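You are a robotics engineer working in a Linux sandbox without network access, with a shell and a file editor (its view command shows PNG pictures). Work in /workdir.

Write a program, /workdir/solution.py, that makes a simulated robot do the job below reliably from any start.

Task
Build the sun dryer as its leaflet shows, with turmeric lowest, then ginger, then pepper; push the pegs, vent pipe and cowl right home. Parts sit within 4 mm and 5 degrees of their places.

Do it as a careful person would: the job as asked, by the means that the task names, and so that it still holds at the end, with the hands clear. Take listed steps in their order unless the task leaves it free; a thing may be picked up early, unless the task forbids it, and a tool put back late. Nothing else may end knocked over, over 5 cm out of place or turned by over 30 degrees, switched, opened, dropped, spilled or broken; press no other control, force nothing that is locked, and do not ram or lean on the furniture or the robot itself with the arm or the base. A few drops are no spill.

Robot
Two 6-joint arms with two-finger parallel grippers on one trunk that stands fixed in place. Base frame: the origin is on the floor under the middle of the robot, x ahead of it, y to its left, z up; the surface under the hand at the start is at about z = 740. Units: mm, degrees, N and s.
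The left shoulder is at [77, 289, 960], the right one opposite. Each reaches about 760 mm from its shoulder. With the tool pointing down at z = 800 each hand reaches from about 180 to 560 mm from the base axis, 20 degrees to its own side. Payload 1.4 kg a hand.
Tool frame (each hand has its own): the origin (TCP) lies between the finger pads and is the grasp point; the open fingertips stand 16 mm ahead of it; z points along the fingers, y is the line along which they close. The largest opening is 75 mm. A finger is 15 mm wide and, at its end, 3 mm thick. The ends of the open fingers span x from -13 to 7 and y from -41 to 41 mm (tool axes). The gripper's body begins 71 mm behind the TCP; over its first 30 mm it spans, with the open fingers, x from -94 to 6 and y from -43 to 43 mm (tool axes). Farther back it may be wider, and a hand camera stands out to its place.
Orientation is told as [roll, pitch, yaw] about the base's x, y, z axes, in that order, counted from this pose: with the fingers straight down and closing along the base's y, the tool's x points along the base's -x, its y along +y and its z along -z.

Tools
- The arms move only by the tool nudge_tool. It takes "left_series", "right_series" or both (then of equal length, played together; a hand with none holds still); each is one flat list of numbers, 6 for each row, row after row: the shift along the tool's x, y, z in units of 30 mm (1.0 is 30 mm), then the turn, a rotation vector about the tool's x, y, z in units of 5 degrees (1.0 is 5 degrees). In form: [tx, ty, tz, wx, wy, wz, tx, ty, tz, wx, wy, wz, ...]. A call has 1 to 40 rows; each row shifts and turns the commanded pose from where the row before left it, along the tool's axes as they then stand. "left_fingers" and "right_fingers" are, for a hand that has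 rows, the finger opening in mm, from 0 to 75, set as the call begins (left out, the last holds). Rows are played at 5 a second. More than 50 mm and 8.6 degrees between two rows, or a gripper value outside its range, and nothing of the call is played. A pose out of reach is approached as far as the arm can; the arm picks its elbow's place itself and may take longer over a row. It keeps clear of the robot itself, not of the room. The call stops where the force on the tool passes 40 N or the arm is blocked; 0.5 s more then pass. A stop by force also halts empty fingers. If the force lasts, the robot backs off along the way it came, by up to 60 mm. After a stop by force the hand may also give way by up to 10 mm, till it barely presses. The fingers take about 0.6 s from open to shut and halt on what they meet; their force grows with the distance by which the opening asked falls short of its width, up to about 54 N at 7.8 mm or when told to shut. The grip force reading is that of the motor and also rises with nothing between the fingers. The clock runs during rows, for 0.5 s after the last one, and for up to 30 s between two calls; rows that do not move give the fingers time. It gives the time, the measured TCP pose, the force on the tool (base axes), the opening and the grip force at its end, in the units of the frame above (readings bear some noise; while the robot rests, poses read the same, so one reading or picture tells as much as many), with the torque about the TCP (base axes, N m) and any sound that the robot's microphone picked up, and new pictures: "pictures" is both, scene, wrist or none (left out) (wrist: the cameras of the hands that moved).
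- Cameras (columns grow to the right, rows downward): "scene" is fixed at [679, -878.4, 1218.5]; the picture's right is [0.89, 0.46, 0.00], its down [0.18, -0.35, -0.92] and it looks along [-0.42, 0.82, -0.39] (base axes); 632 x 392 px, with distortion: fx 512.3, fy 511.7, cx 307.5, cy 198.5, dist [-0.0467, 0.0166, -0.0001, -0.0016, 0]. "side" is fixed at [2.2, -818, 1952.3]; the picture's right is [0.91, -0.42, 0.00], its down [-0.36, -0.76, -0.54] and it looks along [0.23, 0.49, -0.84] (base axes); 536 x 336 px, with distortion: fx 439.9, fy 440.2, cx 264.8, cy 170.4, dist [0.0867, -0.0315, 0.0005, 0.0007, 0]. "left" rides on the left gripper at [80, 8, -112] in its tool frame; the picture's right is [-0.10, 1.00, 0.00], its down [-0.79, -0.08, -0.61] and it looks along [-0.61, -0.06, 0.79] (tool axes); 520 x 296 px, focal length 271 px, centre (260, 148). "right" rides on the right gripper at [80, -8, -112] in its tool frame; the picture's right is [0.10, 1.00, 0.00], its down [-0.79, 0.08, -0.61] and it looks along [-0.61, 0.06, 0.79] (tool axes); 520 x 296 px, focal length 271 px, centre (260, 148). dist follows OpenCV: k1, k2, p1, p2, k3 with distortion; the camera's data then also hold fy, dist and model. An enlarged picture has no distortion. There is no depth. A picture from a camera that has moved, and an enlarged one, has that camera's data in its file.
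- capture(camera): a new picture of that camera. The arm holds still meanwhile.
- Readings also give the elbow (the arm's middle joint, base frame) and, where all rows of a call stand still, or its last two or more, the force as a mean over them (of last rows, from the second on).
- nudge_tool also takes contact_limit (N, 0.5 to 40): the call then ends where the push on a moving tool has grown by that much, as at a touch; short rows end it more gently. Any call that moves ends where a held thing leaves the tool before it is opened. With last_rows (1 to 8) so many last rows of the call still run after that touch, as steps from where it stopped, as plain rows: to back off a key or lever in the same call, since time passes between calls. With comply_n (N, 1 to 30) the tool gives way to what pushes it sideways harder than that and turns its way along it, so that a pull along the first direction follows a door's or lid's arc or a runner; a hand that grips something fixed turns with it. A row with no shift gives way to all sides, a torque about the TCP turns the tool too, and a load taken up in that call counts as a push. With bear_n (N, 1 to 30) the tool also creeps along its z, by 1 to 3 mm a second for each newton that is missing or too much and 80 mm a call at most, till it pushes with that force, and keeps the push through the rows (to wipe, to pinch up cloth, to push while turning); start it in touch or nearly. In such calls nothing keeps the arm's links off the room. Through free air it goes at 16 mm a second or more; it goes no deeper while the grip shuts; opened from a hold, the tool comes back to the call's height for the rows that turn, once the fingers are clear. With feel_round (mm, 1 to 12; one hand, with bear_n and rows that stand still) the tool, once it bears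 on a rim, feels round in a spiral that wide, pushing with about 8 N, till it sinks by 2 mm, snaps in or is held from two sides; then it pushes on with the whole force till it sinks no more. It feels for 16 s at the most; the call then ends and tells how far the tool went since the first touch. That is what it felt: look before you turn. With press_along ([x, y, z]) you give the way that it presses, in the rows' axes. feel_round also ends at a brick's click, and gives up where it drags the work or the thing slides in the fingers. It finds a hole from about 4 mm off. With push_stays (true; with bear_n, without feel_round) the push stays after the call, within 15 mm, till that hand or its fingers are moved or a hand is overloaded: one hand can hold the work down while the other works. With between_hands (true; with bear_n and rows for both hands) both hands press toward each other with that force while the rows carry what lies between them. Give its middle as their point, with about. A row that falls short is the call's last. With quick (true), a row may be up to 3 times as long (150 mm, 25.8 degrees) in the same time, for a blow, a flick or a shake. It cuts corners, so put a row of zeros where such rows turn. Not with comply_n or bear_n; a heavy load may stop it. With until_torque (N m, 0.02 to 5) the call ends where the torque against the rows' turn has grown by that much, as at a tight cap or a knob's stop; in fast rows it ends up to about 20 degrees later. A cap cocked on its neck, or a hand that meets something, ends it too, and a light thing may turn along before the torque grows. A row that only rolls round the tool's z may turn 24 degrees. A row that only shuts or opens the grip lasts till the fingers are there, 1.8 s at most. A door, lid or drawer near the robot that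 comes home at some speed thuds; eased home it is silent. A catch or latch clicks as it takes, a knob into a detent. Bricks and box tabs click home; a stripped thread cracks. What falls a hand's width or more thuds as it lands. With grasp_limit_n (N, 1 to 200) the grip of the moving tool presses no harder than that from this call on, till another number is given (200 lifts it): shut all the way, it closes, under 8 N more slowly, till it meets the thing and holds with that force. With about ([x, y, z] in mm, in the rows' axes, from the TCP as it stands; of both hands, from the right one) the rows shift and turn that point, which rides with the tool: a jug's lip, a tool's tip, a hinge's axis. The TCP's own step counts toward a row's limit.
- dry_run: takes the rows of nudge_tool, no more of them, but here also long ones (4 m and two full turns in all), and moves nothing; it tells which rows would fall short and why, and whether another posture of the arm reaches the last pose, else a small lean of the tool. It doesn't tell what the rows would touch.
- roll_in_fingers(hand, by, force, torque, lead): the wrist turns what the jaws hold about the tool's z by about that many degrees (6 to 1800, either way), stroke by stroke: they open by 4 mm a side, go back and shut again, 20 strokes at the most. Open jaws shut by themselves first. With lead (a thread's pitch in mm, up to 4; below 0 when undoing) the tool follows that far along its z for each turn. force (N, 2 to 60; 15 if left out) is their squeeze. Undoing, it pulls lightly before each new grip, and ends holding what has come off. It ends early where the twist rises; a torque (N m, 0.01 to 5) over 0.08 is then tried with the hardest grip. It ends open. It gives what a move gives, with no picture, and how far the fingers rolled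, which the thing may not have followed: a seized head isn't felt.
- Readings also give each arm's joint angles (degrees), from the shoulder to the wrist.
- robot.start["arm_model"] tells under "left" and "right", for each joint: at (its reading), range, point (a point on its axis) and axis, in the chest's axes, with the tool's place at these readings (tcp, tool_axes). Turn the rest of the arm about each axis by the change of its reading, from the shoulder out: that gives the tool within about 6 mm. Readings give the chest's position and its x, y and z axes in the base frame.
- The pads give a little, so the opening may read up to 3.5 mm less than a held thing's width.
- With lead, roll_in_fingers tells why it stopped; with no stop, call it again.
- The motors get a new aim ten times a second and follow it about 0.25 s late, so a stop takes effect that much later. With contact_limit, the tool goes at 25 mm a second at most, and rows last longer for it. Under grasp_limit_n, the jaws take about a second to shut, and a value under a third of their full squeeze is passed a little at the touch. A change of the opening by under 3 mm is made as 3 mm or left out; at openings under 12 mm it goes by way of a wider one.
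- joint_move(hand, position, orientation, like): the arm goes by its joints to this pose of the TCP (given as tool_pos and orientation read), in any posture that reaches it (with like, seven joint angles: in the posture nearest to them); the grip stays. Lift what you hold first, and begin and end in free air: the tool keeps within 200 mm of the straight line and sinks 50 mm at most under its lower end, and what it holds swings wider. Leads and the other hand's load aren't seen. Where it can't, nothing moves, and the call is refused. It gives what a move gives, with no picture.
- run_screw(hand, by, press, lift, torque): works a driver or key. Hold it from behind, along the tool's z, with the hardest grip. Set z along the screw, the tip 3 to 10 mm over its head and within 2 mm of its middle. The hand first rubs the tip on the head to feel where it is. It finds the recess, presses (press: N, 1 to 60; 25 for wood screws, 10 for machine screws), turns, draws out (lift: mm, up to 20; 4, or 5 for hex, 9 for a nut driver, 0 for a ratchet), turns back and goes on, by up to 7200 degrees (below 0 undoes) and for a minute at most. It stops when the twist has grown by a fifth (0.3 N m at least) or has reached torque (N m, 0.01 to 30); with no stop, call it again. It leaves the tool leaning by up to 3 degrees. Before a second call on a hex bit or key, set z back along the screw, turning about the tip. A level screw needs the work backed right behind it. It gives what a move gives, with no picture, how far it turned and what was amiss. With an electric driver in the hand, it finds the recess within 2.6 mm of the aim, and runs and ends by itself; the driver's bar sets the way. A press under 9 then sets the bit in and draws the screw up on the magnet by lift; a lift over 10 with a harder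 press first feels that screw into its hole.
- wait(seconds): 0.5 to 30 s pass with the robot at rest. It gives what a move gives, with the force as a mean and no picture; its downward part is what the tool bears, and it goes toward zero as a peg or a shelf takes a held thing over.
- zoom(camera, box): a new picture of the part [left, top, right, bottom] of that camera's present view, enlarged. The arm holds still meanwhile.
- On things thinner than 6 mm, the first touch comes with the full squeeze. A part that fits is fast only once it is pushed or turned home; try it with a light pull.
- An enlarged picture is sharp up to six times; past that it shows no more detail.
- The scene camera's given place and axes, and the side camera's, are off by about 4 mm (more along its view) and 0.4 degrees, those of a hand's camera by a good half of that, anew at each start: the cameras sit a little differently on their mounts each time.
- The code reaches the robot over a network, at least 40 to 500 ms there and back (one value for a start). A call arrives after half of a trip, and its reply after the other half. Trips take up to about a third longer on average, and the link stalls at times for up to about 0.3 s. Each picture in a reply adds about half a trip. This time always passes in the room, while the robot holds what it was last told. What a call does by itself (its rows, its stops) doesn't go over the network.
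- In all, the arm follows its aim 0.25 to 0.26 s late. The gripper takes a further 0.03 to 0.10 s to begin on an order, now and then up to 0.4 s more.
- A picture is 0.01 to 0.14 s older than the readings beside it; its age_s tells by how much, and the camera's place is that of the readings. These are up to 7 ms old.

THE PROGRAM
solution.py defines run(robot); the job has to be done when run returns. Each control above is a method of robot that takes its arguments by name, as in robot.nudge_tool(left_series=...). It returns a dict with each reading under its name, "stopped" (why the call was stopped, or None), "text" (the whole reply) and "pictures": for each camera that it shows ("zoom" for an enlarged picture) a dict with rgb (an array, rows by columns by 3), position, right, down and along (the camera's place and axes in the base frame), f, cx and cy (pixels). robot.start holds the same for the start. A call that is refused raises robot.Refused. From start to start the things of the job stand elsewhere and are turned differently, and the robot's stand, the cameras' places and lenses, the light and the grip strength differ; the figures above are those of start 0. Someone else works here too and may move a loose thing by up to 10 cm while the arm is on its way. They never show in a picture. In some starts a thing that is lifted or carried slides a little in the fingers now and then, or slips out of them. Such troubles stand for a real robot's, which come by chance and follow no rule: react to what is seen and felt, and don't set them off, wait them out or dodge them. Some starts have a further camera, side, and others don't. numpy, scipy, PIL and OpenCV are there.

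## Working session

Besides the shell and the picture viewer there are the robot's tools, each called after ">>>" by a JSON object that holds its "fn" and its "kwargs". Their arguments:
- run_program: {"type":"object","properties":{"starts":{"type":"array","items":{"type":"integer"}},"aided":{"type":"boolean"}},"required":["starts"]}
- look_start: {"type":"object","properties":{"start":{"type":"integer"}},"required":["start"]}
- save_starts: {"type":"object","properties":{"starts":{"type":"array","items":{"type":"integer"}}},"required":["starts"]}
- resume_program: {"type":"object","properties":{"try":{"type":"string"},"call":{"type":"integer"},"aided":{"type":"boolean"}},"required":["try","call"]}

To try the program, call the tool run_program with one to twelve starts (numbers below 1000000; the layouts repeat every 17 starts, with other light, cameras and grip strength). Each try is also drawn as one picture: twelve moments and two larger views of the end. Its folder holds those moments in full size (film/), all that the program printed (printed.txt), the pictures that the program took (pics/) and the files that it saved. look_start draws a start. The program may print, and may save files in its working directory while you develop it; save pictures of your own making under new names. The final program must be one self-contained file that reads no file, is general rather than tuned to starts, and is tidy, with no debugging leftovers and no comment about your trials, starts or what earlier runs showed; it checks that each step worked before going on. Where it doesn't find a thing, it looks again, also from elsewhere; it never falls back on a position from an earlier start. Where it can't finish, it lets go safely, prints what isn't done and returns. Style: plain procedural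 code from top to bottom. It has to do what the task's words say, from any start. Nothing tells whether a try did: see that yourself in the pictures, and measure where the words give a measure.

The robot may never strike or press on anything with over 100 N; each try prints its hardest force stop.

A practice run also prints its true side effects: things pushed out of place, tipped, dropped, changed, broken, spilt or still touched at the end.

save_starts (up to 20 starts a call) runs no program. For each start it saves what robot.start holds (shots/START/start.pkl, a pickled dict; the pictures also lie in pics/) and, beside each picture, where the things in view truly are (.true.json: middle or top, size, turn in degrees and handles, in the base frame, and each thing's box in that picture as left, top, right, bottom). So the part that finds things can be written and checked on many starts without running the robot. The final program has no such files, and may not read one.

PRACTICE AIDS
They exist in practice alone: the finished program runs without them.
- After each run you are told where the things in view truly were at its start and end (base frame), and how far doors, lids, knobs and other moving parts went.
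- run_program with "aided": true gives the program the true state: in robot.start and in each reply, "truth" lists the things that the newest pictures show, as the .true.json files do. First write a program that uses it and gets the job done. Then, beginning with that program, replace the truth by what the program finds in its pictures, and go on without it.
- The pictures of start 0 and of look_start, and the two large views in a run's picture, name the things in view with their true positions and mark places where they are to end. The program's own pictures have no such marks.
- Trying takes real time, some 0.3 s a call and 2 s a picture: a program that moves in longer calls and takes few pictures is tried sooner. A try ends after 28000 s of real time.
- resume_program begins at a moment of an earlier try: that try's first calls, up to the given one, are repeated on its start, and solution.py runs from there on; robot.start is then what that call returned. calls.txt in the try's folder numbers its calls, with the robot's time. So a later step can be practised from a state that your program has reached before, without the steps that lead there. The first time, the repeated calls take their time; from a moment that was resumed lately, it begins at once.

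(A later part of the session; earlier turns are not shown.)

View /workdir/runs/014_start2/film.png

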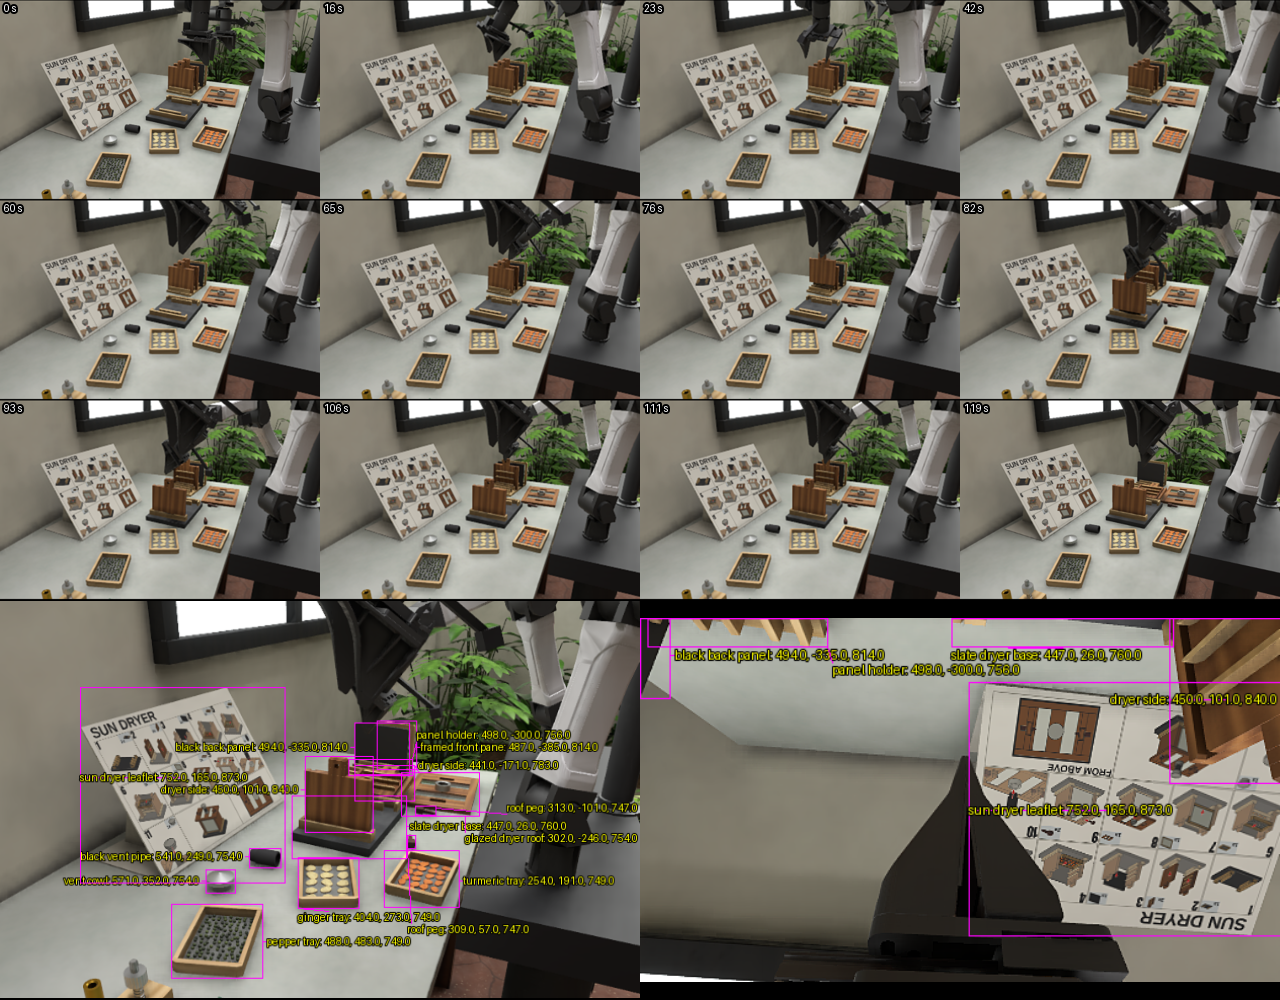

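```bash
cd /workdir && ls && wc -l src/* dev/*.py && cat build.py && cat src/10_frames.py src/20_models.py
```

```text
build.py
dev
lay.py
mont.py
pics
runs
shots
solution.py
src
start0
   164 src/10_frames.py
   151 src/20_models.py
   167 src/30_filter.py
   240 src/40_vision.py
    52 src/45_looking.py
   201 src/60_plan.py
    66 src/65_sites.py
   101 src/70_motion.py
   141 src/80_skills.py
    31 dev/explore.py
    46 dev/fitgeo.py
   227 dev/geom.py
    69 dev/hooks.py
    61 dev/kin.py
    80 dev/pm.py
  1370 dev/prog.py
    35 dev/run1.py
    25 dev/run2.py
    16 dev/t_cal.py
    16 dev/t_peg.py
    16 dev/t_plan.py
    47 dev/tools.py
  3322 total
import glob,sys
def source(dev=True):
    s='\n\n'.join(open(f).read().rstrip('\n')+'\n' for f in sorted(glob.glob('/workdir/src/*.py')))
    if not dev: return ''.join(l for l in s.splitlines(True) if not l.rstrip().endswith('# DEV'))
    return s+'\n\n'+open('/workdir/dev/hooks.py').read()
if __name__=='__main__':
    s=source();open('/workdir/dev/prog.py','w').write(s)
    if len(sys.argv)>1:
        open('/workdir/solution.py','w').write(source(False) if sys.argv[1]=='final' else s+'\n\n'+open(sys.argv[1]).read())
"""Builds the sun dryer: sides, back panel, three trays, front pane, roof, pegs, vent pipe and cowl.

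Every part has a solid model whose edges are fitted to the pictures. One Kalman filter holds the poses of the
parts together with the errors of the arms and cameras, so each look also calibrates the robot. For each step the
program searches for a grasp that is reachable and clear both where the part lies and where it goes, carries it
there, looks again, puts it in by feel and checks the result.

Units are mm and degrees. Poses are 4 x 4 matrices; small errors are twists (shift in mm, turn in radians).
"""
import itertools

import cv2
import numpy as np
from scipy.sparse.csgraph import dijkstra
from scipy.spatial import ConvexHull
from scipy.spatial.transform import Rotation

cv2.setNumThreads(1)

HANDS = ('left', 'right')
OTHER = {'left': 'right', 'right': 'left'}
SIDE = {'left': 1.0, 'right': -1.0}
TABLE = 740.0
RNG = np.random.default_rng(0)
W = {}  # all that is known about the robot and the bench


# ---------------------------------------------------------------- frames

def shift(x=0.0, y=0.0, z=0.0):
    T = np.zeros(np.broadcast(x, y, z).shape + (4, 4)) + np.eye(4)
    T[..., 0, 3], T[..., 1, 3], T[..., 2, 3] = x, y, z
    return T


def turn(axis, degrees):
    i, j = {'x': (1, 2), 'y': (2, 0), 'z': (0, 1)}[axis]
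    a = np.radians(degrees)
    T = np.zeros(np.shape(a) + (4, 4)) + np.eye(4)
    T[..., i, i] = T[..., j, j] = np.cos(a)
    T[..., j, i] = np.sin(a)
    T[..., i, j] = -np.sin(a)
    return T


def inv(T):
    out = np.zeros(T.shape) + np.eye(4)
    out[..., :3, :3] = np.swapaxes(T[..., :3, :3], -1, -2)
    out[..., :3, 3:] = -out[..., :3, :3] @ T[..., :3, 3:]
    return out


def apply(T, points):
    """Points (N, 3) carried by one pose or by a stack of poses."""
    return np.atleast_2d(points) @ np.swapaxes(T[..., :3, :3], -1, -2) + T[..., None, :3, 3]


def from_twist(x):
    x = np.asarray(x, float)
    T = shift(x[..., 0], x[..., 1], x[..., 2])
    T[..., :3, :3] = Rotation.from_rotvec(x[..., 3:]).as_matrix()
    return T


def to_twist(T):
    return np.concatenate([T[..., :3, 3], Rotation.from_matrix(T[..., :3, :3]).as_rotvec()], -1)


def adjoint(T):
    A = np.zeros((6, 6))
    A[:3, :3] = A[3:, 3:] = T[:3, :3]
    A[:3, 3:] = np.cross(T[:3, 3], T[:3, :3].T).T
    return A


def spread(mm, degrees):
    """Covariance of a twist from its standard deviations."""
    return np.diag(np.r_[np.broadcast_to(mm, 3), np.radians(np.broadcast_to(degrees, 3))] ** 2)


def apart(A, B):
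    """Distance and angle between two poses."""
    x = to_twist(inv(A) @ B)
    return np.linalg.norm(x[..., :3], axis=-1), np.degrees(np.linalg.norm(x[..., 3:], axis=-1))


def heading(T):
    return np.degrees(np.arctan2(T[..., 1, 0], T[..., 0, 0]))


def between(A, B, count):
    """Poses on the straight way from A (left out) to B."""
    return A @ from_twist(np.linspace(0, 1, count + 1)[1:, None] * to_twist(inv(A) @ B))


DOWN = turn('y', 180)  # the tool with its fingers straight down


# ---------------------------------------------------------------- arms

JOINT_MIN = np.array([-100.0, -70.0, 24.0, -88.0, 8.0, -118.0])
JOINT_MAX = np.array([125.0, 110.0, 170.0, 88.0, 172.0, 118.0])
UPPER_ARM, FOREARM, ELBOW_RISE, WRIST = 264.0, 245.0, 60.0, 74.0
TOOL_REACH, TOOL_OFFSET, SHOULDER = 166.3, 44.0, 20.0
LINK_MASSES = ((1, 1.5, (0, 0, 140)), (2, 1.0, (120, 0, 55)), (3, 0.45, (60, 0, 30)))
HAND_MASSES = ((4, 0.4, (-44, 0, -150)), (5, 0.7, (-40, 0, -85)))


def nominal_mount(hand):
    return shift(60, 300 * SIDE[hand], 960)


def link_frames(hand, q, mount):
    """Frames of the turret, upper arm, forearm, two wrist links and the tool."""
    s = SIDE[hand]
    turret = mount @ turn('z', -s * q[..., 0])
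    upper = turret @ shift(SHOULDER) @ turn('y', q[..., 1])
    fore = upper @ shift(z=UPPER_ARM) @ turn('y', q[..., 2] - 90)
    pitch = fore @ shift(FOREARM, 0, ELBOW_RISE) @ turn('y', q[..., 3])
    swing = pitch @ shift(WRIST) @ turn('z', s * (q[..., 4] - 90))
    tool = swing @ turn('x', -s * q[..., 5]) @ shift(TOOL_REACH, 0, -TOOL_OFFSET) @ turn('y', 90)
    return turret, upper, fore, pitch, swing, tool


def solve_joints(hand, T, mount):
    """Joint angles for tool poses; nan where a pose is out of reach."""
    s = SIDE[hand]
    T = inv(mount) @ T
    wrist = T[..., :3, 3] - TOOL_OFFSET * T[..., :3, 0] - TOOL_REACH * T[..., :3, 2]
    azimuth = np.degrees(np.arctan2(wrist[..., 1], wrist[..., 0]))
    R = turn('z', -azimuth) @ T
    swing = np.degrees(np.arcsin(np.clip(R[..., 1, 2], -1, 1)))
    pitch = np.degrees(np.arctan2(-R[..., 2, 2], R[..., 0, 2]))
    rest = turn('z', -swing) @ turn('y', -pitch) @ R
    roll = np.degrees(np.arctan2(rest[..., 2, 1], rest[..., 1, 1]))
    out = np.hypot(wrist[..., 0], wrist[..., 1]) - SHOULDER - WRIST * np.cos(np.radians(pitch))
    up = wrist[..., 2] + WRIST * np.sin(np.radians(pitch))
    fore = np.hypot(FOREARM, ELBOW_RISE)
    cosine = (out ** 2 + up ** 2 - UPPER_ARM ** 2 - fore ** 2) / (2 * UPPER_ARM * fore)
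    bend = np.where(np.abs(cosine) <= 1, np.arccos(np.clip(cosine, -1, 1)), np.nan)
    lean = np.degrees(np.arctan2(out, up) - np.arctan2(fore * np.sin(bend), UPPER_ARM + fore * np.cos(bend)))
    elbow = np.degrees(bend + np.arctan2(ELBOW_RISE, FOREARM))
    return np.stack([-s * azimuth, lean, elbow, (pitch - lean - elbow + 270) % 360 - 180, 90 + s * swing, -s * roll], -1)


def joint_axes(hand, frames):
    """A point on each joint's axis, and the axis."""
    s = SIDE[hand]
    turret, upper, fore, pitch, swing, tool = frames
    points = np.array([T[:3, 3] for T in (turret, upper, fore, pitch, swing, swing)])
    return points, np.array([-s * turret[:3, 2], upper[:3, 1], fore[:3, 1], pitch[:3, 1], s * swing[:3, 2], -s * tool[:3, 2]])


def gravity_torques(hand, q, load):
    """Torque of the weights about each joint (N m); load is the held mass and its place in the tool."""
    frames = link_frames(hand, q, np.eye(4))
    points, axes = joint_axes(hand, frames)
    masses = [(k, kg, apply(frames[k], at)[0]) for k, kg, at in LINK_MASSES]
    masses += [(k, kg, apply(frames[5], at)[0]) for k, kg, at in HAND_MASSES + ((5, *load),)]
    torques = np.zeros(6)
    for k, kg, at in masses:
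        arm = at - points
        torques[:k + 1] += ((arm[:, 0] * axes[:, 1] - arm[:, 1] * axes[:, 0]) * kg * 9.81e-3)[:k + 1]
    return torques
# ---------------------------------------------------------------- solid models

COLOURS = {'table': (175, 175, 165), 'slate': (75, 74, 80), 'pine': (215, 172, 115), 'teak': (170, 105, 60),
           'black': (42, 42, 44), 'peg': (95, 48, 42), 'metal': (175, 175, 175), 'hole': (35, 28, 24),
           'spice': (105, 100, 90), 'robot': (50, 48, 46), 'paper': (205, 195, 180)}
MATERIALS = list(COLOURS)
LOG_COLOURS = np.log(np.array(list(COLOURS.values()), float) + 20)


def box(x0, x1, y0, y1, z0, z1):
    return np.array([(x, y, z) for x in (x0, x1) for y in (y0, y1) for z in (z0, z1)], float)


def prism(outline, low, high, axis):
    return np.array([np.insert(np.array(p, float), axis, w) for w in (low, high) for p in outline])


def lathe(*profile):
    angles = np.arange(32) * np.pi / 16
    return np.array([(r * np.cos(a), r * np.sin(a), z) for r, z in profile for a in angles])


def mirrored(solids, axis):
    flip = np.where(np.arange(3) == axis, -1.0, 1.0)
    return solids + [(material, corners * flip) for material, corners in solids]


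def make_model(solids, boxes=(), kg=0.0, turns=1):
    """solids are convex (material, corners); boxes (limits, then the radius of upright edges) serve collision checks.

    turns is the model's symmetry about z: 1, 2, or 0 for a round thing."""
    planes, owner, edges, corners = [], [], [], []
    for index, (_, points) in enumerate(solids):
        hull = ConvexHull(points)
        face = (np.abs(hull.equations[:, None] - hull.equations).max(2) < 1e-5).argmax(1)
        for triangle, own, neighbours in zip(hull.simplices + len(corners), face, face[hull.neighbors]):
            edges += [np.delete(triangle, k) for k in range(3) if own < neighbours[k]]
        planes += list(hull.equations[np.unique(face)])
        owner += [index] * len(np.unique(face))
        corners += list(points)
    corners = np.array(corners)
    middle = (corners.min(0) + corners.max(0)) / 2
    boxes = np.array([(*limits, 0)[:7] for limits in boxes], float)
    return dict(solids=solids, planes=np.array(planes), owner=np.array(owner), edges=np.array(edges), corners=corners,
                first=np.searchsorted(owner, np.arange(len(solids))), middle=middle, kg=kg, turns=turns,
                materials=np.array([MATERIALS.index(material) for material, _ in solids]),
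                radius=np.linalg.norm(corners - middle, axis=1).max(), boxes=boxes)


def base_model():
    end = ('pine', prism([(70.6, 20), (79, 20), (79, 40), (73, 40), (70.6, 36)], 72, 88.5, 0))
    slot = [('pine', prism([(88.5, 20), (98, 20), (98, 40), (90.9, 40), (88.5, 36)], -79, 79, 1)),
            ('pine', prism([(62, 20), (71.5, 20), (71.5, 36), (69.1, 40), (62, 40)], -48, 48, 1))] + mirrored([end], 1)
    return make_model([('slate', box(-119.5, 119.5, -84.5, 84.5, 0, 19.6))] + mirrored(slot, 0),
                      [(-120, 120, -85, 85, 0, 20), (62, 98, -79, 79, 20, 40), (-98, -62, -79, 79, 20, 40)], 2.0, 2)


def side_model():
    """The board lies about x = 0, with its runners toward +x."""
    solids = [('teak', box(-8, 1, -70, 70, 0, 125)), ('teak', box(1, 8, -54.2, 54.2, 0, 125)),
              ('teak', np.vstack([box(-8, 8, -18, 18, 125, 155.5), box(-5, 5, -15, 15, 159, 160)])),
              ('hole', box(-8.05, 8.05, -4, 4, 140, 148))] + mirrored([('teak', box(1, 8, 61.8, 70, 0, 125))], 1)
    for z in RUNNERS:
        solids.append(('pine', prism([(-52, z - 5), (52, z - 5), (52, z - 3), (46, z), (-46, z), (-52, z - 3)], 8, 18, 0)))
    return make_model(solids, [(-8, 8, -70, 70, 0, 125), (-8, 8, -18, 18, 125, 160)]
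                      + [(8, 18, -52, 52, z - 5, z) for z in RUNNERS], 0.21)


def panel_model(glazed):
    edge = [(75, 0), (78, 4), (78, 120), (75, 124)]
    if glazed:
        solids = mirrored([('pine', prism(edge + [(66, 124), (66, 0)], -3, 3, 1))], 0)
        solids += [('pine', box(-66, 66, -3, 3, 0, 12)), ('pine', box(-66, 66, -3, 3, 112, 124))]
    else:
        solids = [('black', prism(edge + [(-x, z) for x, z in edge], -3, 3, 1))]
    return make_model(solids, [(-78, 78, -3, 3, 0, 124)], 0.08, 2)


def tray_model():
    end = ('pine', prism([(62.5, -49), (67.5, -49), (70.5, -42), (70.5, 42), (67.5, 49), (62.5, 49)], 0, 18, 2))
    solids = mirrored([end], 0) + mirrored([('pine', box(-62.5, 62.5, 42.4, 49, 0, 18))], 1)
    boxes = [(-70.5, 70.5, -49, 49, 0, 6), (-70.5, 70.5, -49, -42.4, 0, 18), (-70.5, 70.5, 42.4, 49, 0, 18),
             (-70.5, -62.5, -49, 49, 0, 18), (62.5, 70.5, -49, 49, 0, 18)]
    return make_model(solids + [('spice', box(-62.5, 62.5, -42.4, 42.4, 0, 3))], boxes, 0.06, 2)


def roof_model():
    end = [('teak', box(88.8, 115, -62, 62, 0, 12)), ('teak', box(62, 71.2, -62, 62, 0, 12))]
    end += mirrored([('teak', box(71.2, 88.8, 18.8, 62, 0, 12))], 1)
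    solids = mirrored(end, 0) + mirrored([('teak', box(-115, 115, 62, 80, 0, 12))], 1)
    solids += [('teak', box(-22, 22, -62, 62, 0, 12)), ('metal', lathe((19, 12), (19, 28))),
               ('hole', lathe((14, 27), (14, 28.05)))]
    return make_model(solids, [(-115, 115, -80, 80, 0, 12), (-19, 19, -19, 19, 12, 28, 19)], 0.28, 2)


def peg_model():
    """The axis is x, with the tip toward +x and the underside of the head at x = 0."""
    shaft = np.vstack([box(0, 22, -3.4, 3.4, -3.4, 3.4), box(28, 29, -1.6, 1.6, -1.6, 1.6)])
    return make_model([('peg', box(-18, 0, -7, 7, -7, 7)), ('peg', shaft)],
                      [(-18, 0, -7, 7, -7, 7), (0, 29, -3.5, 3.5, -3.5, 3.5)], 0.005)


def pipe_model():
    """The axis is z, with the narrow end at z = 0."""
    return make_model([('black', lathe((14.6, 14.6), (14.6, 54))), ('black', lathe((10.2, 0), (11.7, 2), (11.7, 14.6)))],
                      [(-14.6, 14.6, -14.6, 14.6, 0, 54, 14.6)], 0.02, 0)


def cowl_model():
    return make_model([('metal', lathe((24, 13), (24, 20.7), (2, 29))), ('metal', lathe((18.5, 0), (18.5, 13)))],
                      [(-24, 24, -24, 24, 13, 23, 24), (-18.5, 18.5, -18.5, 18.5, 0, 29, 18.5)], 0.03, 0)


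def holder_model():
    solids = [('pine', box(-110, 110, -70, 70, 0, 12))]
    for x, gap in ((-85, 9), (-25, 9), (35, 4), (85, 4)):
        solids += [('pine', box(x + gap, x + gap + 8, -60, 60, 12, 32)), ('pine', box(x - gap - 8, x - gap, -60, 60, 12, 32))]
    return make_model(solids, [(-110, 110, -70, 70, 0, 32)])


def leaflet_model():
    """The foot of its face lies along y, and it leans back toward +x."""
    steps = [(30 * k, 190, -215, 215, 0, 45 * (k + 1)) for k in range(6)]
    return make_model([('paper', prism([(0, 0), (4, 0), (177, 263), (173, 265)], -210, 210, 1))], steps)


def hand_model(gap):
    g = gap / 2
    blade = np.array([(x, g + y, z) for z, front, thick in ((16, -5, 3), (-37, -45, 20), (-59, -45, 27))
                      for x in (front, 7) for y in (0, thick)], float)
    heel = prism([(-45, -37), (-93, -54), (-93, -59), (-45, -59)], g, g + 27, 1)
    return make_model(mirrored([('robot', blade), ('robot', heel)], 1) + [('robot', box(-96, 8, -50 - g / 2, 50 + g / 2, -90, -59))])


RUNNERS = (30, 62, 94)
MODELS = {'base': base_model(), 'side': side_model(), 'back': panel_model(False), 'pane': panel_model(True),
          'tray': tray_model(), 'roof': roof_model(), 'peg': peg_model(), 'pipe': pipe_model(), 'cowl': cowl_model(),
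          'holder': holder_model(), 'leaflet': leaflet_model()}
TRAYS = ('turmeric', 'ginger', 'pepper')
KIND = {'base': 'base', 'holder': 'holder', 'leaflet': 'leaflet', 'side 1': 'side', 'side 2': 'side', 'back': 'back',
        'pane': 'pane', 'turmeric': 'tray', 'ginger': 'tray', 'pepper': 'tray', 'roof': 'roof', 'peg 1': 'peg',
        'peg 2': 'peg', 'pipe': 'pipe', 'cowl': 'cowl', 'rack': 'rack'}
IN_HOLDER = {'side 1': shift(-85, 0, 12), 'side 2': shift(-25, 0, 12) @ turn('z', 180),
             'back': shift(35, 0, 12) @ turn('z', 90), 'pane': shift(85, 0, 12) @ turn('z', 90)}
MODELS['rack'] = make_model(MODELS['holder']['solids'] + [
    (material, apply(T, corners)) for name, T in IN_HOLDER.items() for material, corners in MODELS[KIND[name]]['solids']])
LYING = {'peg': shift(-5.5, 0, 7), 'pipe': shift(27, 0, 14.6) @ turn('y', -90)}  # rest poses, where not upright


def model_of(name):
    return MODELS[KIND[name]]
```

```bash
cd /workdir && cat src/30_filter.py src/40_vision.py
```

```text
# ---------------------------------------------------------------- the filter

# An arm's errors: six joint offsets, the give of joints 2 to 6 (degrees per N m), and two backlash widths.
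ARM_MEAN = np.array([0, 0, 0, 0, 0, 0, 0.04, 0.02, 0.31, 0.47, 0.47, 0.13, 0.12])
ARM_SPREAD = np.array([0.5, 0.5, 0.5, 3.5, 2.0, 2.0, 0.02, 0.04, 0.08, 0.15, 0.2, 0.03, 0.03])
TOOL_SLACK = spread(0.3, 0.05)


def allocate(count):
    start = len(W['x'])
    W['x'] = np.r_[W['x'], np.zeros(count)]
    W['P'] = np.pad(W['P'], (0, count))
    return slice(start, start + count)


def put(name, parent, pose, cov):
    """Starts the estimate of a frame afresh: its pose in its parent and the covariance in its own axes."""
    at = W['nodes'][name]['at'] if name in W['nodes'] else allocate(6)
    W['nodes'][name] = dict(parent=parent, pose=from_twist(to_twist(pose)), at=at)
    W['x'][at] = W['P'][at] = W['P'][:, at] = 0
    W['P'][at, at] = cov


def loosen(name, cov):
    at = W['nodes'][name]['at']
    W['P'][at, at] += cov


def level_spread(name, pose, mm, degrees):
    """Covariance, in its own axes, of a thing that may have slid and turned on a level surface."""
    A = adjoint(pose)
    A[:3, 3:] = 0
    cov = A.T @ spread((mm, mm, 0.15), (0.08, 0.08, degrees)) @ A
    return without_spin(name, cov)


def without_spin(name, cov):
    if model_of(name)['turns'] == 0:
        cov = cov.copy()
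        cov[5] = cov[:, 5] = 0
        cov[5, 5] = 1e-8
    return cov


def start_filter(start):
    W.update(x=np.zeros(0), P=np.zeros((0, 0)), nodes={}, arms={}, things=[], held=dict.fromkeys(HANDS), state={})
    for hand in HANDS:
        W['arms'][hand] = allocate(len(ARM_MEAN))
        W['x'][W['arms'][hand]] = ARM_MEAN
        put('mount ' + hand, None, nominal_mount(hand) @ turn('y', -0.6), np.eye(6))
        put(hand, 'arm', np.eye(4), TOOL_SLACK)
    take_readings(start)
    W['cameras'] = {}
    for camera, picture in start['pictures'].items():
        pose = shift(*picture['position'])
        pose[:3, :3] = Rotation.from_matrix(np.transpose([picture['right'], picture['down'], picture['along']])).as_matrix()
        if camera in HANDS:
            put('eye ' + camera, camera, inv(W['state'][camera]['read']) @ pose, np.eye(6))
        else:
            put('eye ' + camera, None, pose, np.eye(6))
        W['cameras'][camera] = dict(f=picture['f'], cx=picture['cx'], cy=picture['cy'], size=picture['rgb'].shape[1::-1])
    forget_calibration()


def forget_calibration():
    """Keeps the estimates of the robot's errors but gives them their full uncertainty."""
    blocks = [(W['arms'][hand], np.diag(ARM_SPREAD ** 2)) for hand in HANDS]
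    blocks += [(W['nodes']['mount ' + hand]['at'], spread((15, 5, 5), (0.3, 0.45, 0.05))) for hand in HANDS]
    blocks += [(W['nodes']['eye ' + camera]['at'], spread((1.5, 1.5, 2.5), 0.2) if camera in HANDS else spread((4, 4, 7), 0.4))
               for camera in W['cameras']]
    for at, cov in blocks:
        W['P'][at] = W['P'][:, at] = 0
        W['P'][at, at] = cov


def take_readings(reply):
    for hand in HANDS:
        if hand + '_tool_pos' not in reply:
            continue
        roll, pitch, yaw = reply[hand + '_orientation']
        read = shift(*reply[hand + '_tool_pos']) @ turn('z', yaw) @ turn('y', pitch) @ turn('x', roll) @ DOWN
        coarse = np.delete(reply[hand + '_joint angles'], 2)
        q = solve_joints(hand, read, nominal_mount(hand))
        if not np.abs(q - coarse).max() < 1:
            q = coarse
        old = W['state'].get(hand, dict(q=q, play=0.0))
        set_state(hand, dict(read=read, q=q, play=turret_play(old, q), gap=reply[hand + '_finger_gap'],
                             force=np.array(reply[hand + '_ft_force'])))


def turret_play(state, q):
    """Where the first joint stands in its backlash, from -1 to 1, after a move to q."""
    return np.clip(state['play'] - (q[0] - state['q'][0]) / ARM_MEAN[11], -1, 1)


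def set_state(hand, state):
    if hand in W['state'] and np.abs(state['q'] - W['state'][hand]['q']).max() > 3:
        put(hand, 'arm', np.eye(4), TOOL_SLACK)
    elif hand in W['state'] and np.abs(state['q'] - W['state'][hand]['q']).max() > 0.2:
        loosen(hand, TOOL_SLACK / 4)
    W['state'][hand] = state


def error_terms(hand, q, play):
    """The matrix that turns an arm's error figures into the errors of its six joints."""
    name = W['held'][hand]
    load = (model_of(name)['kg'], apply(W['nodes'][name]['pose'], model_of(name)['middle'])[0]) if name else (0.0, (0, 0, 0))
    torques = gravity_torques(hand, q, load)
    return np.column_stack([np.eye(6), np.diag(torques)[:, 1:], np.eye(6)[0] * play, np.tanh(torques / 0.05)])


def true_joints(hand):
    state = W['state'][hand]
    return state['q'] + error_terms(hand, state['q'], state['play']) @ W['x'][W['arms'][hand]]


def locate(name):
    """A frame's pose, and how its twist in the world depends on the filter's state."""
    node = W['nodes'][name]
    if node['parent'] is None:
        T, J = np.eye(4), np.zeros((6, len(W['x'])))
    elif node['parent'] == 'arm':
        state = W['state'][name]
        if 'terms' not in state or state['load'] != W['held'][name]:
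            state.update(terms=error_terms(name, state['q'], state['play']), load=W['held'][name])
        mount, J = locate('mount ' + name)
        frames = link_frames(name, state['q'] + state['terms'] @ W['x'][W['arms'][name]], mount)
        points, axes = joint_axes(name, frames)
        J[:, W['arms'][name]] = np.radians(np.hstack([np.cross(points, axes), axes]).T) @ state['terms']
        T = frames[5]
    else:
        T, J = locate(node['parent'])
    T = T @ node['pose'] @ from_twist(W['x'][node['at']])
    J[:, node['at']] += adjoint(T)
    return T, J


def pose(name):
    return locate(name)[0]


def relative(name, frame):
    """Pose of one frame in another, and its derivative in the former's axes."""
    (A, JA), (B, JB) = locate(name), locate(frame)
    return inv(B) @ A, adjoint(inv(A)) @ (JA - JB)


def doubt(name, frame):
    """Largest standard deviation (mm) of the corners of a thing, as seen from another frame."""
    G = relative(name, frame)[1]
    corners = model_of(name)['corners']
    corners = box(*np.column_stack([corners.min(0), corners.max(0)]).ravel())
    moves = np.array([adjoint(shift(*-corner))[:3] @ G for corner in corners])
    return np.sqrt(np.linalg.eigvalsh(moves @ W['P'] @ np.swapaxes(moves, 1, 2)).max())


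def fuse(name, frame, seen, info, pull, floor):
    """Takes in that a thing was seen at a pose in a frame; info and pull are the fit's normal equations there."""
    soften = np.linalg.inv(np.eye(6) + info @ floor)
    info, pull = soften @ info, soften @ pull
    before = W['x'].copy()
    for _ in range(3):
        expected, G = relative(name, frame)
        gain = W['P'] @ G.T @ np.linalg.inv(np.eye(6) + info @ G @ W['P'] @ G.T)
        W['x'] = before + gain @ (info @ (to_twist(inv(expected) @ seen) + G @ (W['x'] - before)) + pull)
    P = W['P'] - gain @ info @ G @ W['P']
    W['P'] = (P + P.T) / 2
# ---------------------------------------------------------------- fitting models to pictures

LIGHT_AND_HUE = np.array([[0.33, 0.34, 0.33], [1.0, 0.0, -1.0]], np.float32).T
HAND_MODELS = {}


def make_picture(camera, data):
    """A picture without distortion, with the state of the arms when it was taken."""
    rgb = np.ascontiguousarray(data['rgb'])
    if 'dist' in data:
        K = np.array([[data['f'], 0, data['cx'] - 0.5], [0, data['fy'], data['cy'] - 0.5], [0, 0, 1]])
        square = K.copy()
        square[1, 1] = data['f']
        rgb = cv2.undistort(rgb, K, np.asarray(data['dist'], float), None, square)
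    return dict(camera=camera, eye='eye ' + camera, rgb=rgb, f=data['f'], cx=data['cx'], cy=data['cy'],
                size=rgb.shape[1::-1], state=dict(W['state']))


def layer(picture, key):
    """Filtered versions of a picture; only those of the last one used are kept."""
    if W.get('layers', {}).get('of') is not picture:
        smooth = cv2.GaussianBlur(picture['rgb'].astype(np.float32), (0, 0), 0.6)
        W['layers'] = {'of': picture, 'smooth': smooth, 'log': np.log(smooth + 20)}
    layers = W['layers']
    if key not in layers:
        blurred = cv2.GaussianBlur(layers['log'] @ LIGHT_AND_HUE, (0, 0), key)
        slopes = np.dstack([cv2.Sobel(blurred, -1, 1, 0), cv2.Sobel(blurred, -1, 0, 1)]) * (key + 0.4) * 0.31
        layers[key] = slopes
    return layers[key]


def sample(image, uv, method=cv2.INTER_LINEAR, border=cv2.BORDER_CONSTANT):
    uv = uv.astype(np.float32)
    return cv2.remap(image, uv[..., 0], uv[..., 1], method, borderMode=border)


def project(lens, points):
    return points[..., :2] / np.maximum(points[..., 2:], 1) * lens['f'] + (lens['cx'] - 0.5, lens['cy'] - 0.5)


def rays_through(lens, uv):
    return np.column_stack([(uv - (lens['cx'] - 0.5, lens['cy'] - 0.5)) / lens['f'], np.ones(len(uv))])


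def within(lens, uv, margin):
    return (uv > margin).all(-1) & (uv < np.subtract(lens['size'], margin + 1)).all(-1)


def cast(solids, rays, shrink=0.0, faces=True):
    """Depth, material and normal where rays from the origin meet a list of (model, pose)."""
    depth, material, normal = np.full(len(rays), np.inf), np.zeros(len(rays), int), np.zeros((len(rays), 3))
    unit = rays / np.linalg.norm(rays, axis=1)[:, None]
    for model, T in solids:
        middle = apply(T, model['middle'])[0]
        near = np.flatnonzero(middle @ middle - np.maximum(unit @ middle, 0) ** 2 < model['radius'] ** 2)
        if not len(near):
            continue
        normals = model['planes'][:, :3] @ T[:3, :3].T
        heights = (normals @ T[:3, 3] - model['planes'][:, 3] - shrink).astype(np.float32)
        slopes = rays[near].astype(np.float32) @ normals.T.astype(np.float32) + np.float32(1e-12)
        cuts = heights / slopes
        entries = np.where(slopes < 0, cuts, -np.inf)
        entry = np.maximum.reduceat(entries, model['first'], 1)
        entry[(entry > np.minimum.reduceat(np.where(slopes > 0, cuts, np.inf), model['first'], 1)) | (entry <= 0)] = np.inf
        solid, hit = entry.argmin(1), entry.min(1)
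        first = hit < depth[near]
        depth[near[first]] = hit[first]
        if faces:
            material[near[first]] = model['materials'][solid[first]]
            normal[near[first]] = normals[np.where(model['owner'] == solid[first, None], entries[first], -np.inf).argmax(1)]
    return depth, material, normal


def stage(camera, leave_out=()):
    """All that may hide something from a camera, in the camera's frame."""
    to_camera = inv(pose('eye ' + camera))
    solids = [(model_of(name), to_camera @ pose(name)) for name in W['things'] if name not in leave_out]
    solids.append((SLAB_MODEL, to_camera))
    balls = []
    for hand in HANDS:
        gap = round(W['state'][hand]['gap'])
        if gap not in HAND_MODELS:
            HAND_MODELS[gap] = hand_model(gap)
        solids.append((HAND_MODELS[gap], to_camera @ pose(hand)))
        if hand != camera:
            centres, radii = arm_balls(hand, true_joints(hand))
            balls.append(np.column_stack([apply(to_camera, centres), radii]))
    return dict(solids=solids, balls=np.vstack(balls), up=to_camera[:3, 2], to_camera=to_camera)


def behind_balls(points, balls):
    distance = np.linalg.norm(points, axis=1)
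    along = np.clip(points @ balls[:, :3].T / distance[:, None], 0, distance[:, None])
    return ((balls[:, :3] ** 2).sum(1) - 2 * along * (points @ balls[:, :3].T) / distance[:, None] + along ** 2
            < balls[:, 3] ** 2).any(1)


def in_sight(points, solids, balls):
    depth = cast(solids, points / points[:, 2:], 0.04, False)[0]
    return (depth > points[:, 2] - 0.02) & ~behind_balls(points, balls)


def subset(samples, keep):
    return {key: values[keep] for key, values in samples.items()}


def edge_samples(lens, model, T, scene, count=450):
    """Points along those edges of a model that should show, with the step in colour expected across them."""
    corners = apply(T, model['corners'])
    edges = model['edges'][(corners[model['edges'], 2] > 15).all(1)]
    a, b = project(lens, corners[edges[:, 0]]), project(lens, corners[edges[:, 1]])
    length = np.linalg.norm(b - a, axis=1)
    pitch = np.clip(np.minimum(length, 500).sum() / count / 3, 2.5, 9)
    number = np.where(length > 1, np.clip(np.round(length / pitch), 1, 150), 0).astype(int)
    edge = np.repeat(np.arange(len(edges)), number)
    part = ((np.arange(len(edge)) - np.repeat(np.cumsum(number) - number, number) + 0.5) / number[edge])[:, None]
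    points = model['corners'][edges[edge, 0]] * (1 - part) + model['corners'][edges[edge, 1]] * part
    direction = (b - a)[edge] / length[edge, None]
    samples = dict(point=points, uv=project(lens, apply(T, points)), normal=direction[:, ::-1] * (-1, 1),
                   weight=np.minimum(length[edge] / number[edge] / min(pitch, 4), 1))
    samples = subset(samples, within(lens, samples['uv'], 3))
    solids = scene['solids'] + [(model, T)]
    samples = subset(samples, in_sight(apply(T, samples['point']), solids, scene['balls']))
    sides = []
    for offset in (-0.8, 0.8):
        rays = rays_through(lens, samples['uv'] + offset * samples['normal'])
        depth, material, normal = cast(solids, rays)
        normal[np.isinf(depth)] = scene['up']
        light = 0.55 + 0.45 * np.maximum(normal @ scene['up'], -0.2)
        sides.append((rays * np.minimum(depth, 1e4)[:, None], material, normal, LOG_COLOURS[material] + np.log(light)[:, None]))
    (point0, material0, normal0, colour0), (point1, material1, normal1, colour1) = sides
    samples['step'] = colour1 - colour0
    gap = np.abs(((point1 - point0) * normal0).sum(1))
    samples['worth'] = samples['weight'] * np.clip(np.linalg.norm(samples['step'], axis=1), 0.1, 0.6) / 0.6
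    return subset(samples, (material0 != material1) | ((normal0 * normal1).sum(1) < 0.9) | (gap > 4))


def sample_slopes(lens, samples, T):
    """How far each sample moves across its edge (px) for a twist of the model."""
    points, normal = apply(T, samples['point']), samples['normal']
    g = lens['f'] / points[:, 2:] * np.column_stack([normal, -(normal * points[:, :2]).sum(1) / points[:, 2]]) @ T[:3, :3]
    return np.hstack([g, np.cross(samples['point'], g)])


def nearby_edges(picture, samples, reach):
    """For each sample, the offsets of the picture's edges across it and how well each suits the expected step."""
    offsets = np.arange(-reach - 1, reach + 1.01, 0.5)
    across = samples['uv'][:, None] + offsets[:, None] * samples['normal'][:, None]
    along = (samples['normal'][:, ::-1] * (1, -1))[:, None]
    colours = sum(sample(layer(picture, 'smooth'), across + k * along, cv2.INTER_CUBIC, cv2.BORDER_REPLICATE)
                  for k in (-1.3, 0, 1.3)) / 3
    steps = colours[:, 2:] - colours[:, :-2]
    size = np.linalg.norm(steps, axis=2)
    before, here, after = size[:, :-2], size[:, 1:-1], size[:, 2:]
    place = offsets[2:-2] + 0.25 * (before - after) / np.minimum(before - 2 * here + after, -1e-6)
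    steps = (steps / (colours[:, 1:-1] + 20))[:, 1:-1]
    strength, expected = np.linalg.norm(steps, axis=2), np.linalg.norm(samples['step'], axis=1)[:, None]
    likeness = (steps * samples['step'][:, None]).sum(2) / (strength * expected + 1e-6)
    sure = np.clip(expected / 0.5, 0, 1)
    suits = strength ** 2 / (strength ** 2 + (0.03 + 0.06 * sure) ** 2) * (1 - 0.85 * sure * (1 - np.clip(0.3 + likeness, 0, 1)))
    suits *= (here > before) & (here >= after)
    best = np.argsort(-suits, 1)[:, :4]
    return np.take_along_axis(place, best, 1), np.take_along_axis(suits, best, 1)


def agreement(picture, samples, poses, blur):
    """How well the picture's slopes, blurred, agree with the samples, for each of many poses."""
    slopes = sample(layer(picture, blur), project(picture, apply(poses, samples['point'])))
    expected = samples['step'] @ LIGHT_AND_HUE
    expected /= np.linalg.norm(expected, axis=1)[:, None] + 0.1
    expected = np.hstack([expected * samples['normal'][:, :1], expected * samples['normal'][:, 1:]]).astype(np.float32)
    return np.tanh(np.einsum('hnc,nc->hn', slopes, expected) / 0.3) @ samples['worth'] / samples['worth'].sum()


def search_poses(picture, samples, T, cov):
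    """A few poses within the covariance that suit the picture, found from coarse to fine."""
    samples = subset(samples, RNG.permutation(len(samples['uv']))[:200])
    J = sample_slopes(picture, samples, T)
    metric, info = J.T @ J / len(J), np.linalg.inv(cov)
    width = np.sqrt(np.trace(metric @ cov))
    tries = RNG.standard_normal((int(np.clip(60 * width, 300, 1500)), 6)) @ np.linalg.cholesky(cov).T
    tries[0] = 0
    for blur in [b for b in (8, 8, 5, 5, 3, 3, 2, 2, 1.2, 1.2) if b < max(0.6 * width, 1.3)]:
        score = agreement(picture, samples, T @ from_twist(tries), blur) - 0.004 * ((tries @ info) * tries).sum(1)
        tries, best = tries[np.argsort(-score)[:200]], []
        while len(tries) and len(best) < 15:
            best.append(tries[0])
            tries = tries[(((tries - best[-1]) @ metric) * (tries - best[-1])).sum(1) > blur ** 2 / 2]
        best = np.array(best)
        steps = RNG.standard_normal((300, 6)) @ np.linalg.cholesky(np.linalg.inv(info + 4 * metric / blur ** 2)).T
        tries = np.vstack([best, best[(len(best) * RNG.random(300) ** 2).astype(int)] + steps])
    return T @ from_twist(best[:2])


def refine(picture, samples, T, expected, cov, widths):
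    """Moves a pose until its edges lie on the picture's. Gives the pose, the share that matches and the normal equations."""
    samples = dict(samples, uv=project(picture, apply(T, samples['point'])))
    place, suits = nearby_edges(picture, samples, int(2 * widths[0] + 1))
    J, prior, x = sample_slopes(picture, samples, T), np.linalg.inv(cov), np.zeros(6)
    home = prior @ to_twist(inv(T) @ expected)
    for width in widths:
        share = suits * np.exp(-0.5 * ((place - (J @ x)[:, None]) / width) ** 2)
        total = share.sum(1)
        weight = samples['weight'] * total / (total + 0.15) / max(width, 1.0) ** 2
        info, pull = (J.T * weight) @ J, J.T @ (weight * (share * place).sum(1) / (total + 1e-12))
        x = np.linalg.solve(info + prior, pull + home)
    match = np.minimum(share.max(1) / 0.5, 1) @ samples['worth'] / samples['worth'].sum()
    return dict(pose=T @ from_twist(x), match=match, info=info, pull=pull - info @ x, worth=samples['worth'].sum())


def fit_model(picture, model, T, cov, scene, least=12):
    """The best fit of a model near a pose in the camera, or None where too little of it shows."""
    samples = edge_samples(picture, model, T, scene)
    if samples['worth'].sum() < least:
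        return None
    J = sample_slopes(picture, samples, T)
    width = np.sqrt(np.trace(J.T @ J @ cov) / len(J))
    starts = [T] + (list(search_poses(picture, samples, T, cov)) if width > 1.5 else [])
    fits = [refine(picture, samples, start, T, cov, (1.6, 1.4, 1.2, 1.0, 0.9, 0.8)) for start in starts]
    fit = max(fits, key=lambda f: f['match'])
    if np.abs(J @ to_twist(inv(T) @ fit['pose'])).max() > 2.5:
        samples = edge_samples(picture, model, fit['pose'], scene)
        if samples['worth'].sum() < least:
            return None
    return dict(refine(picture, samples, fit['pose'], T, cov, (1.0, 0.8, 0.7, 0.7, 0.7)), width=width)


def fit_thing(picture, name, least=12):
    T, G = relative(name, picture['eye'])
    cov = G @ W['P'] @ G.T + without_spin(name, spread(0.25, 0.05))
    return fit_model(picture, model_of(name), T, cov, stage(picture['camera'], [name]), least)


def accept(picture, name, fit):
    """Hands a fit to the filter, allowing for the errors of the model itself."""
    T = fit['pose']
    sight = T[:3, :3].T @ T[:3, 3]
    floor = spread(0.15, 0.07)
    floor[:3, :3] += np.outer(sight, sight) * (0.15 / model_of(name)['radius']) ** 2
    fuse(name, picture['eye'], T, fit['info'], fit['pull'], floor)
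```

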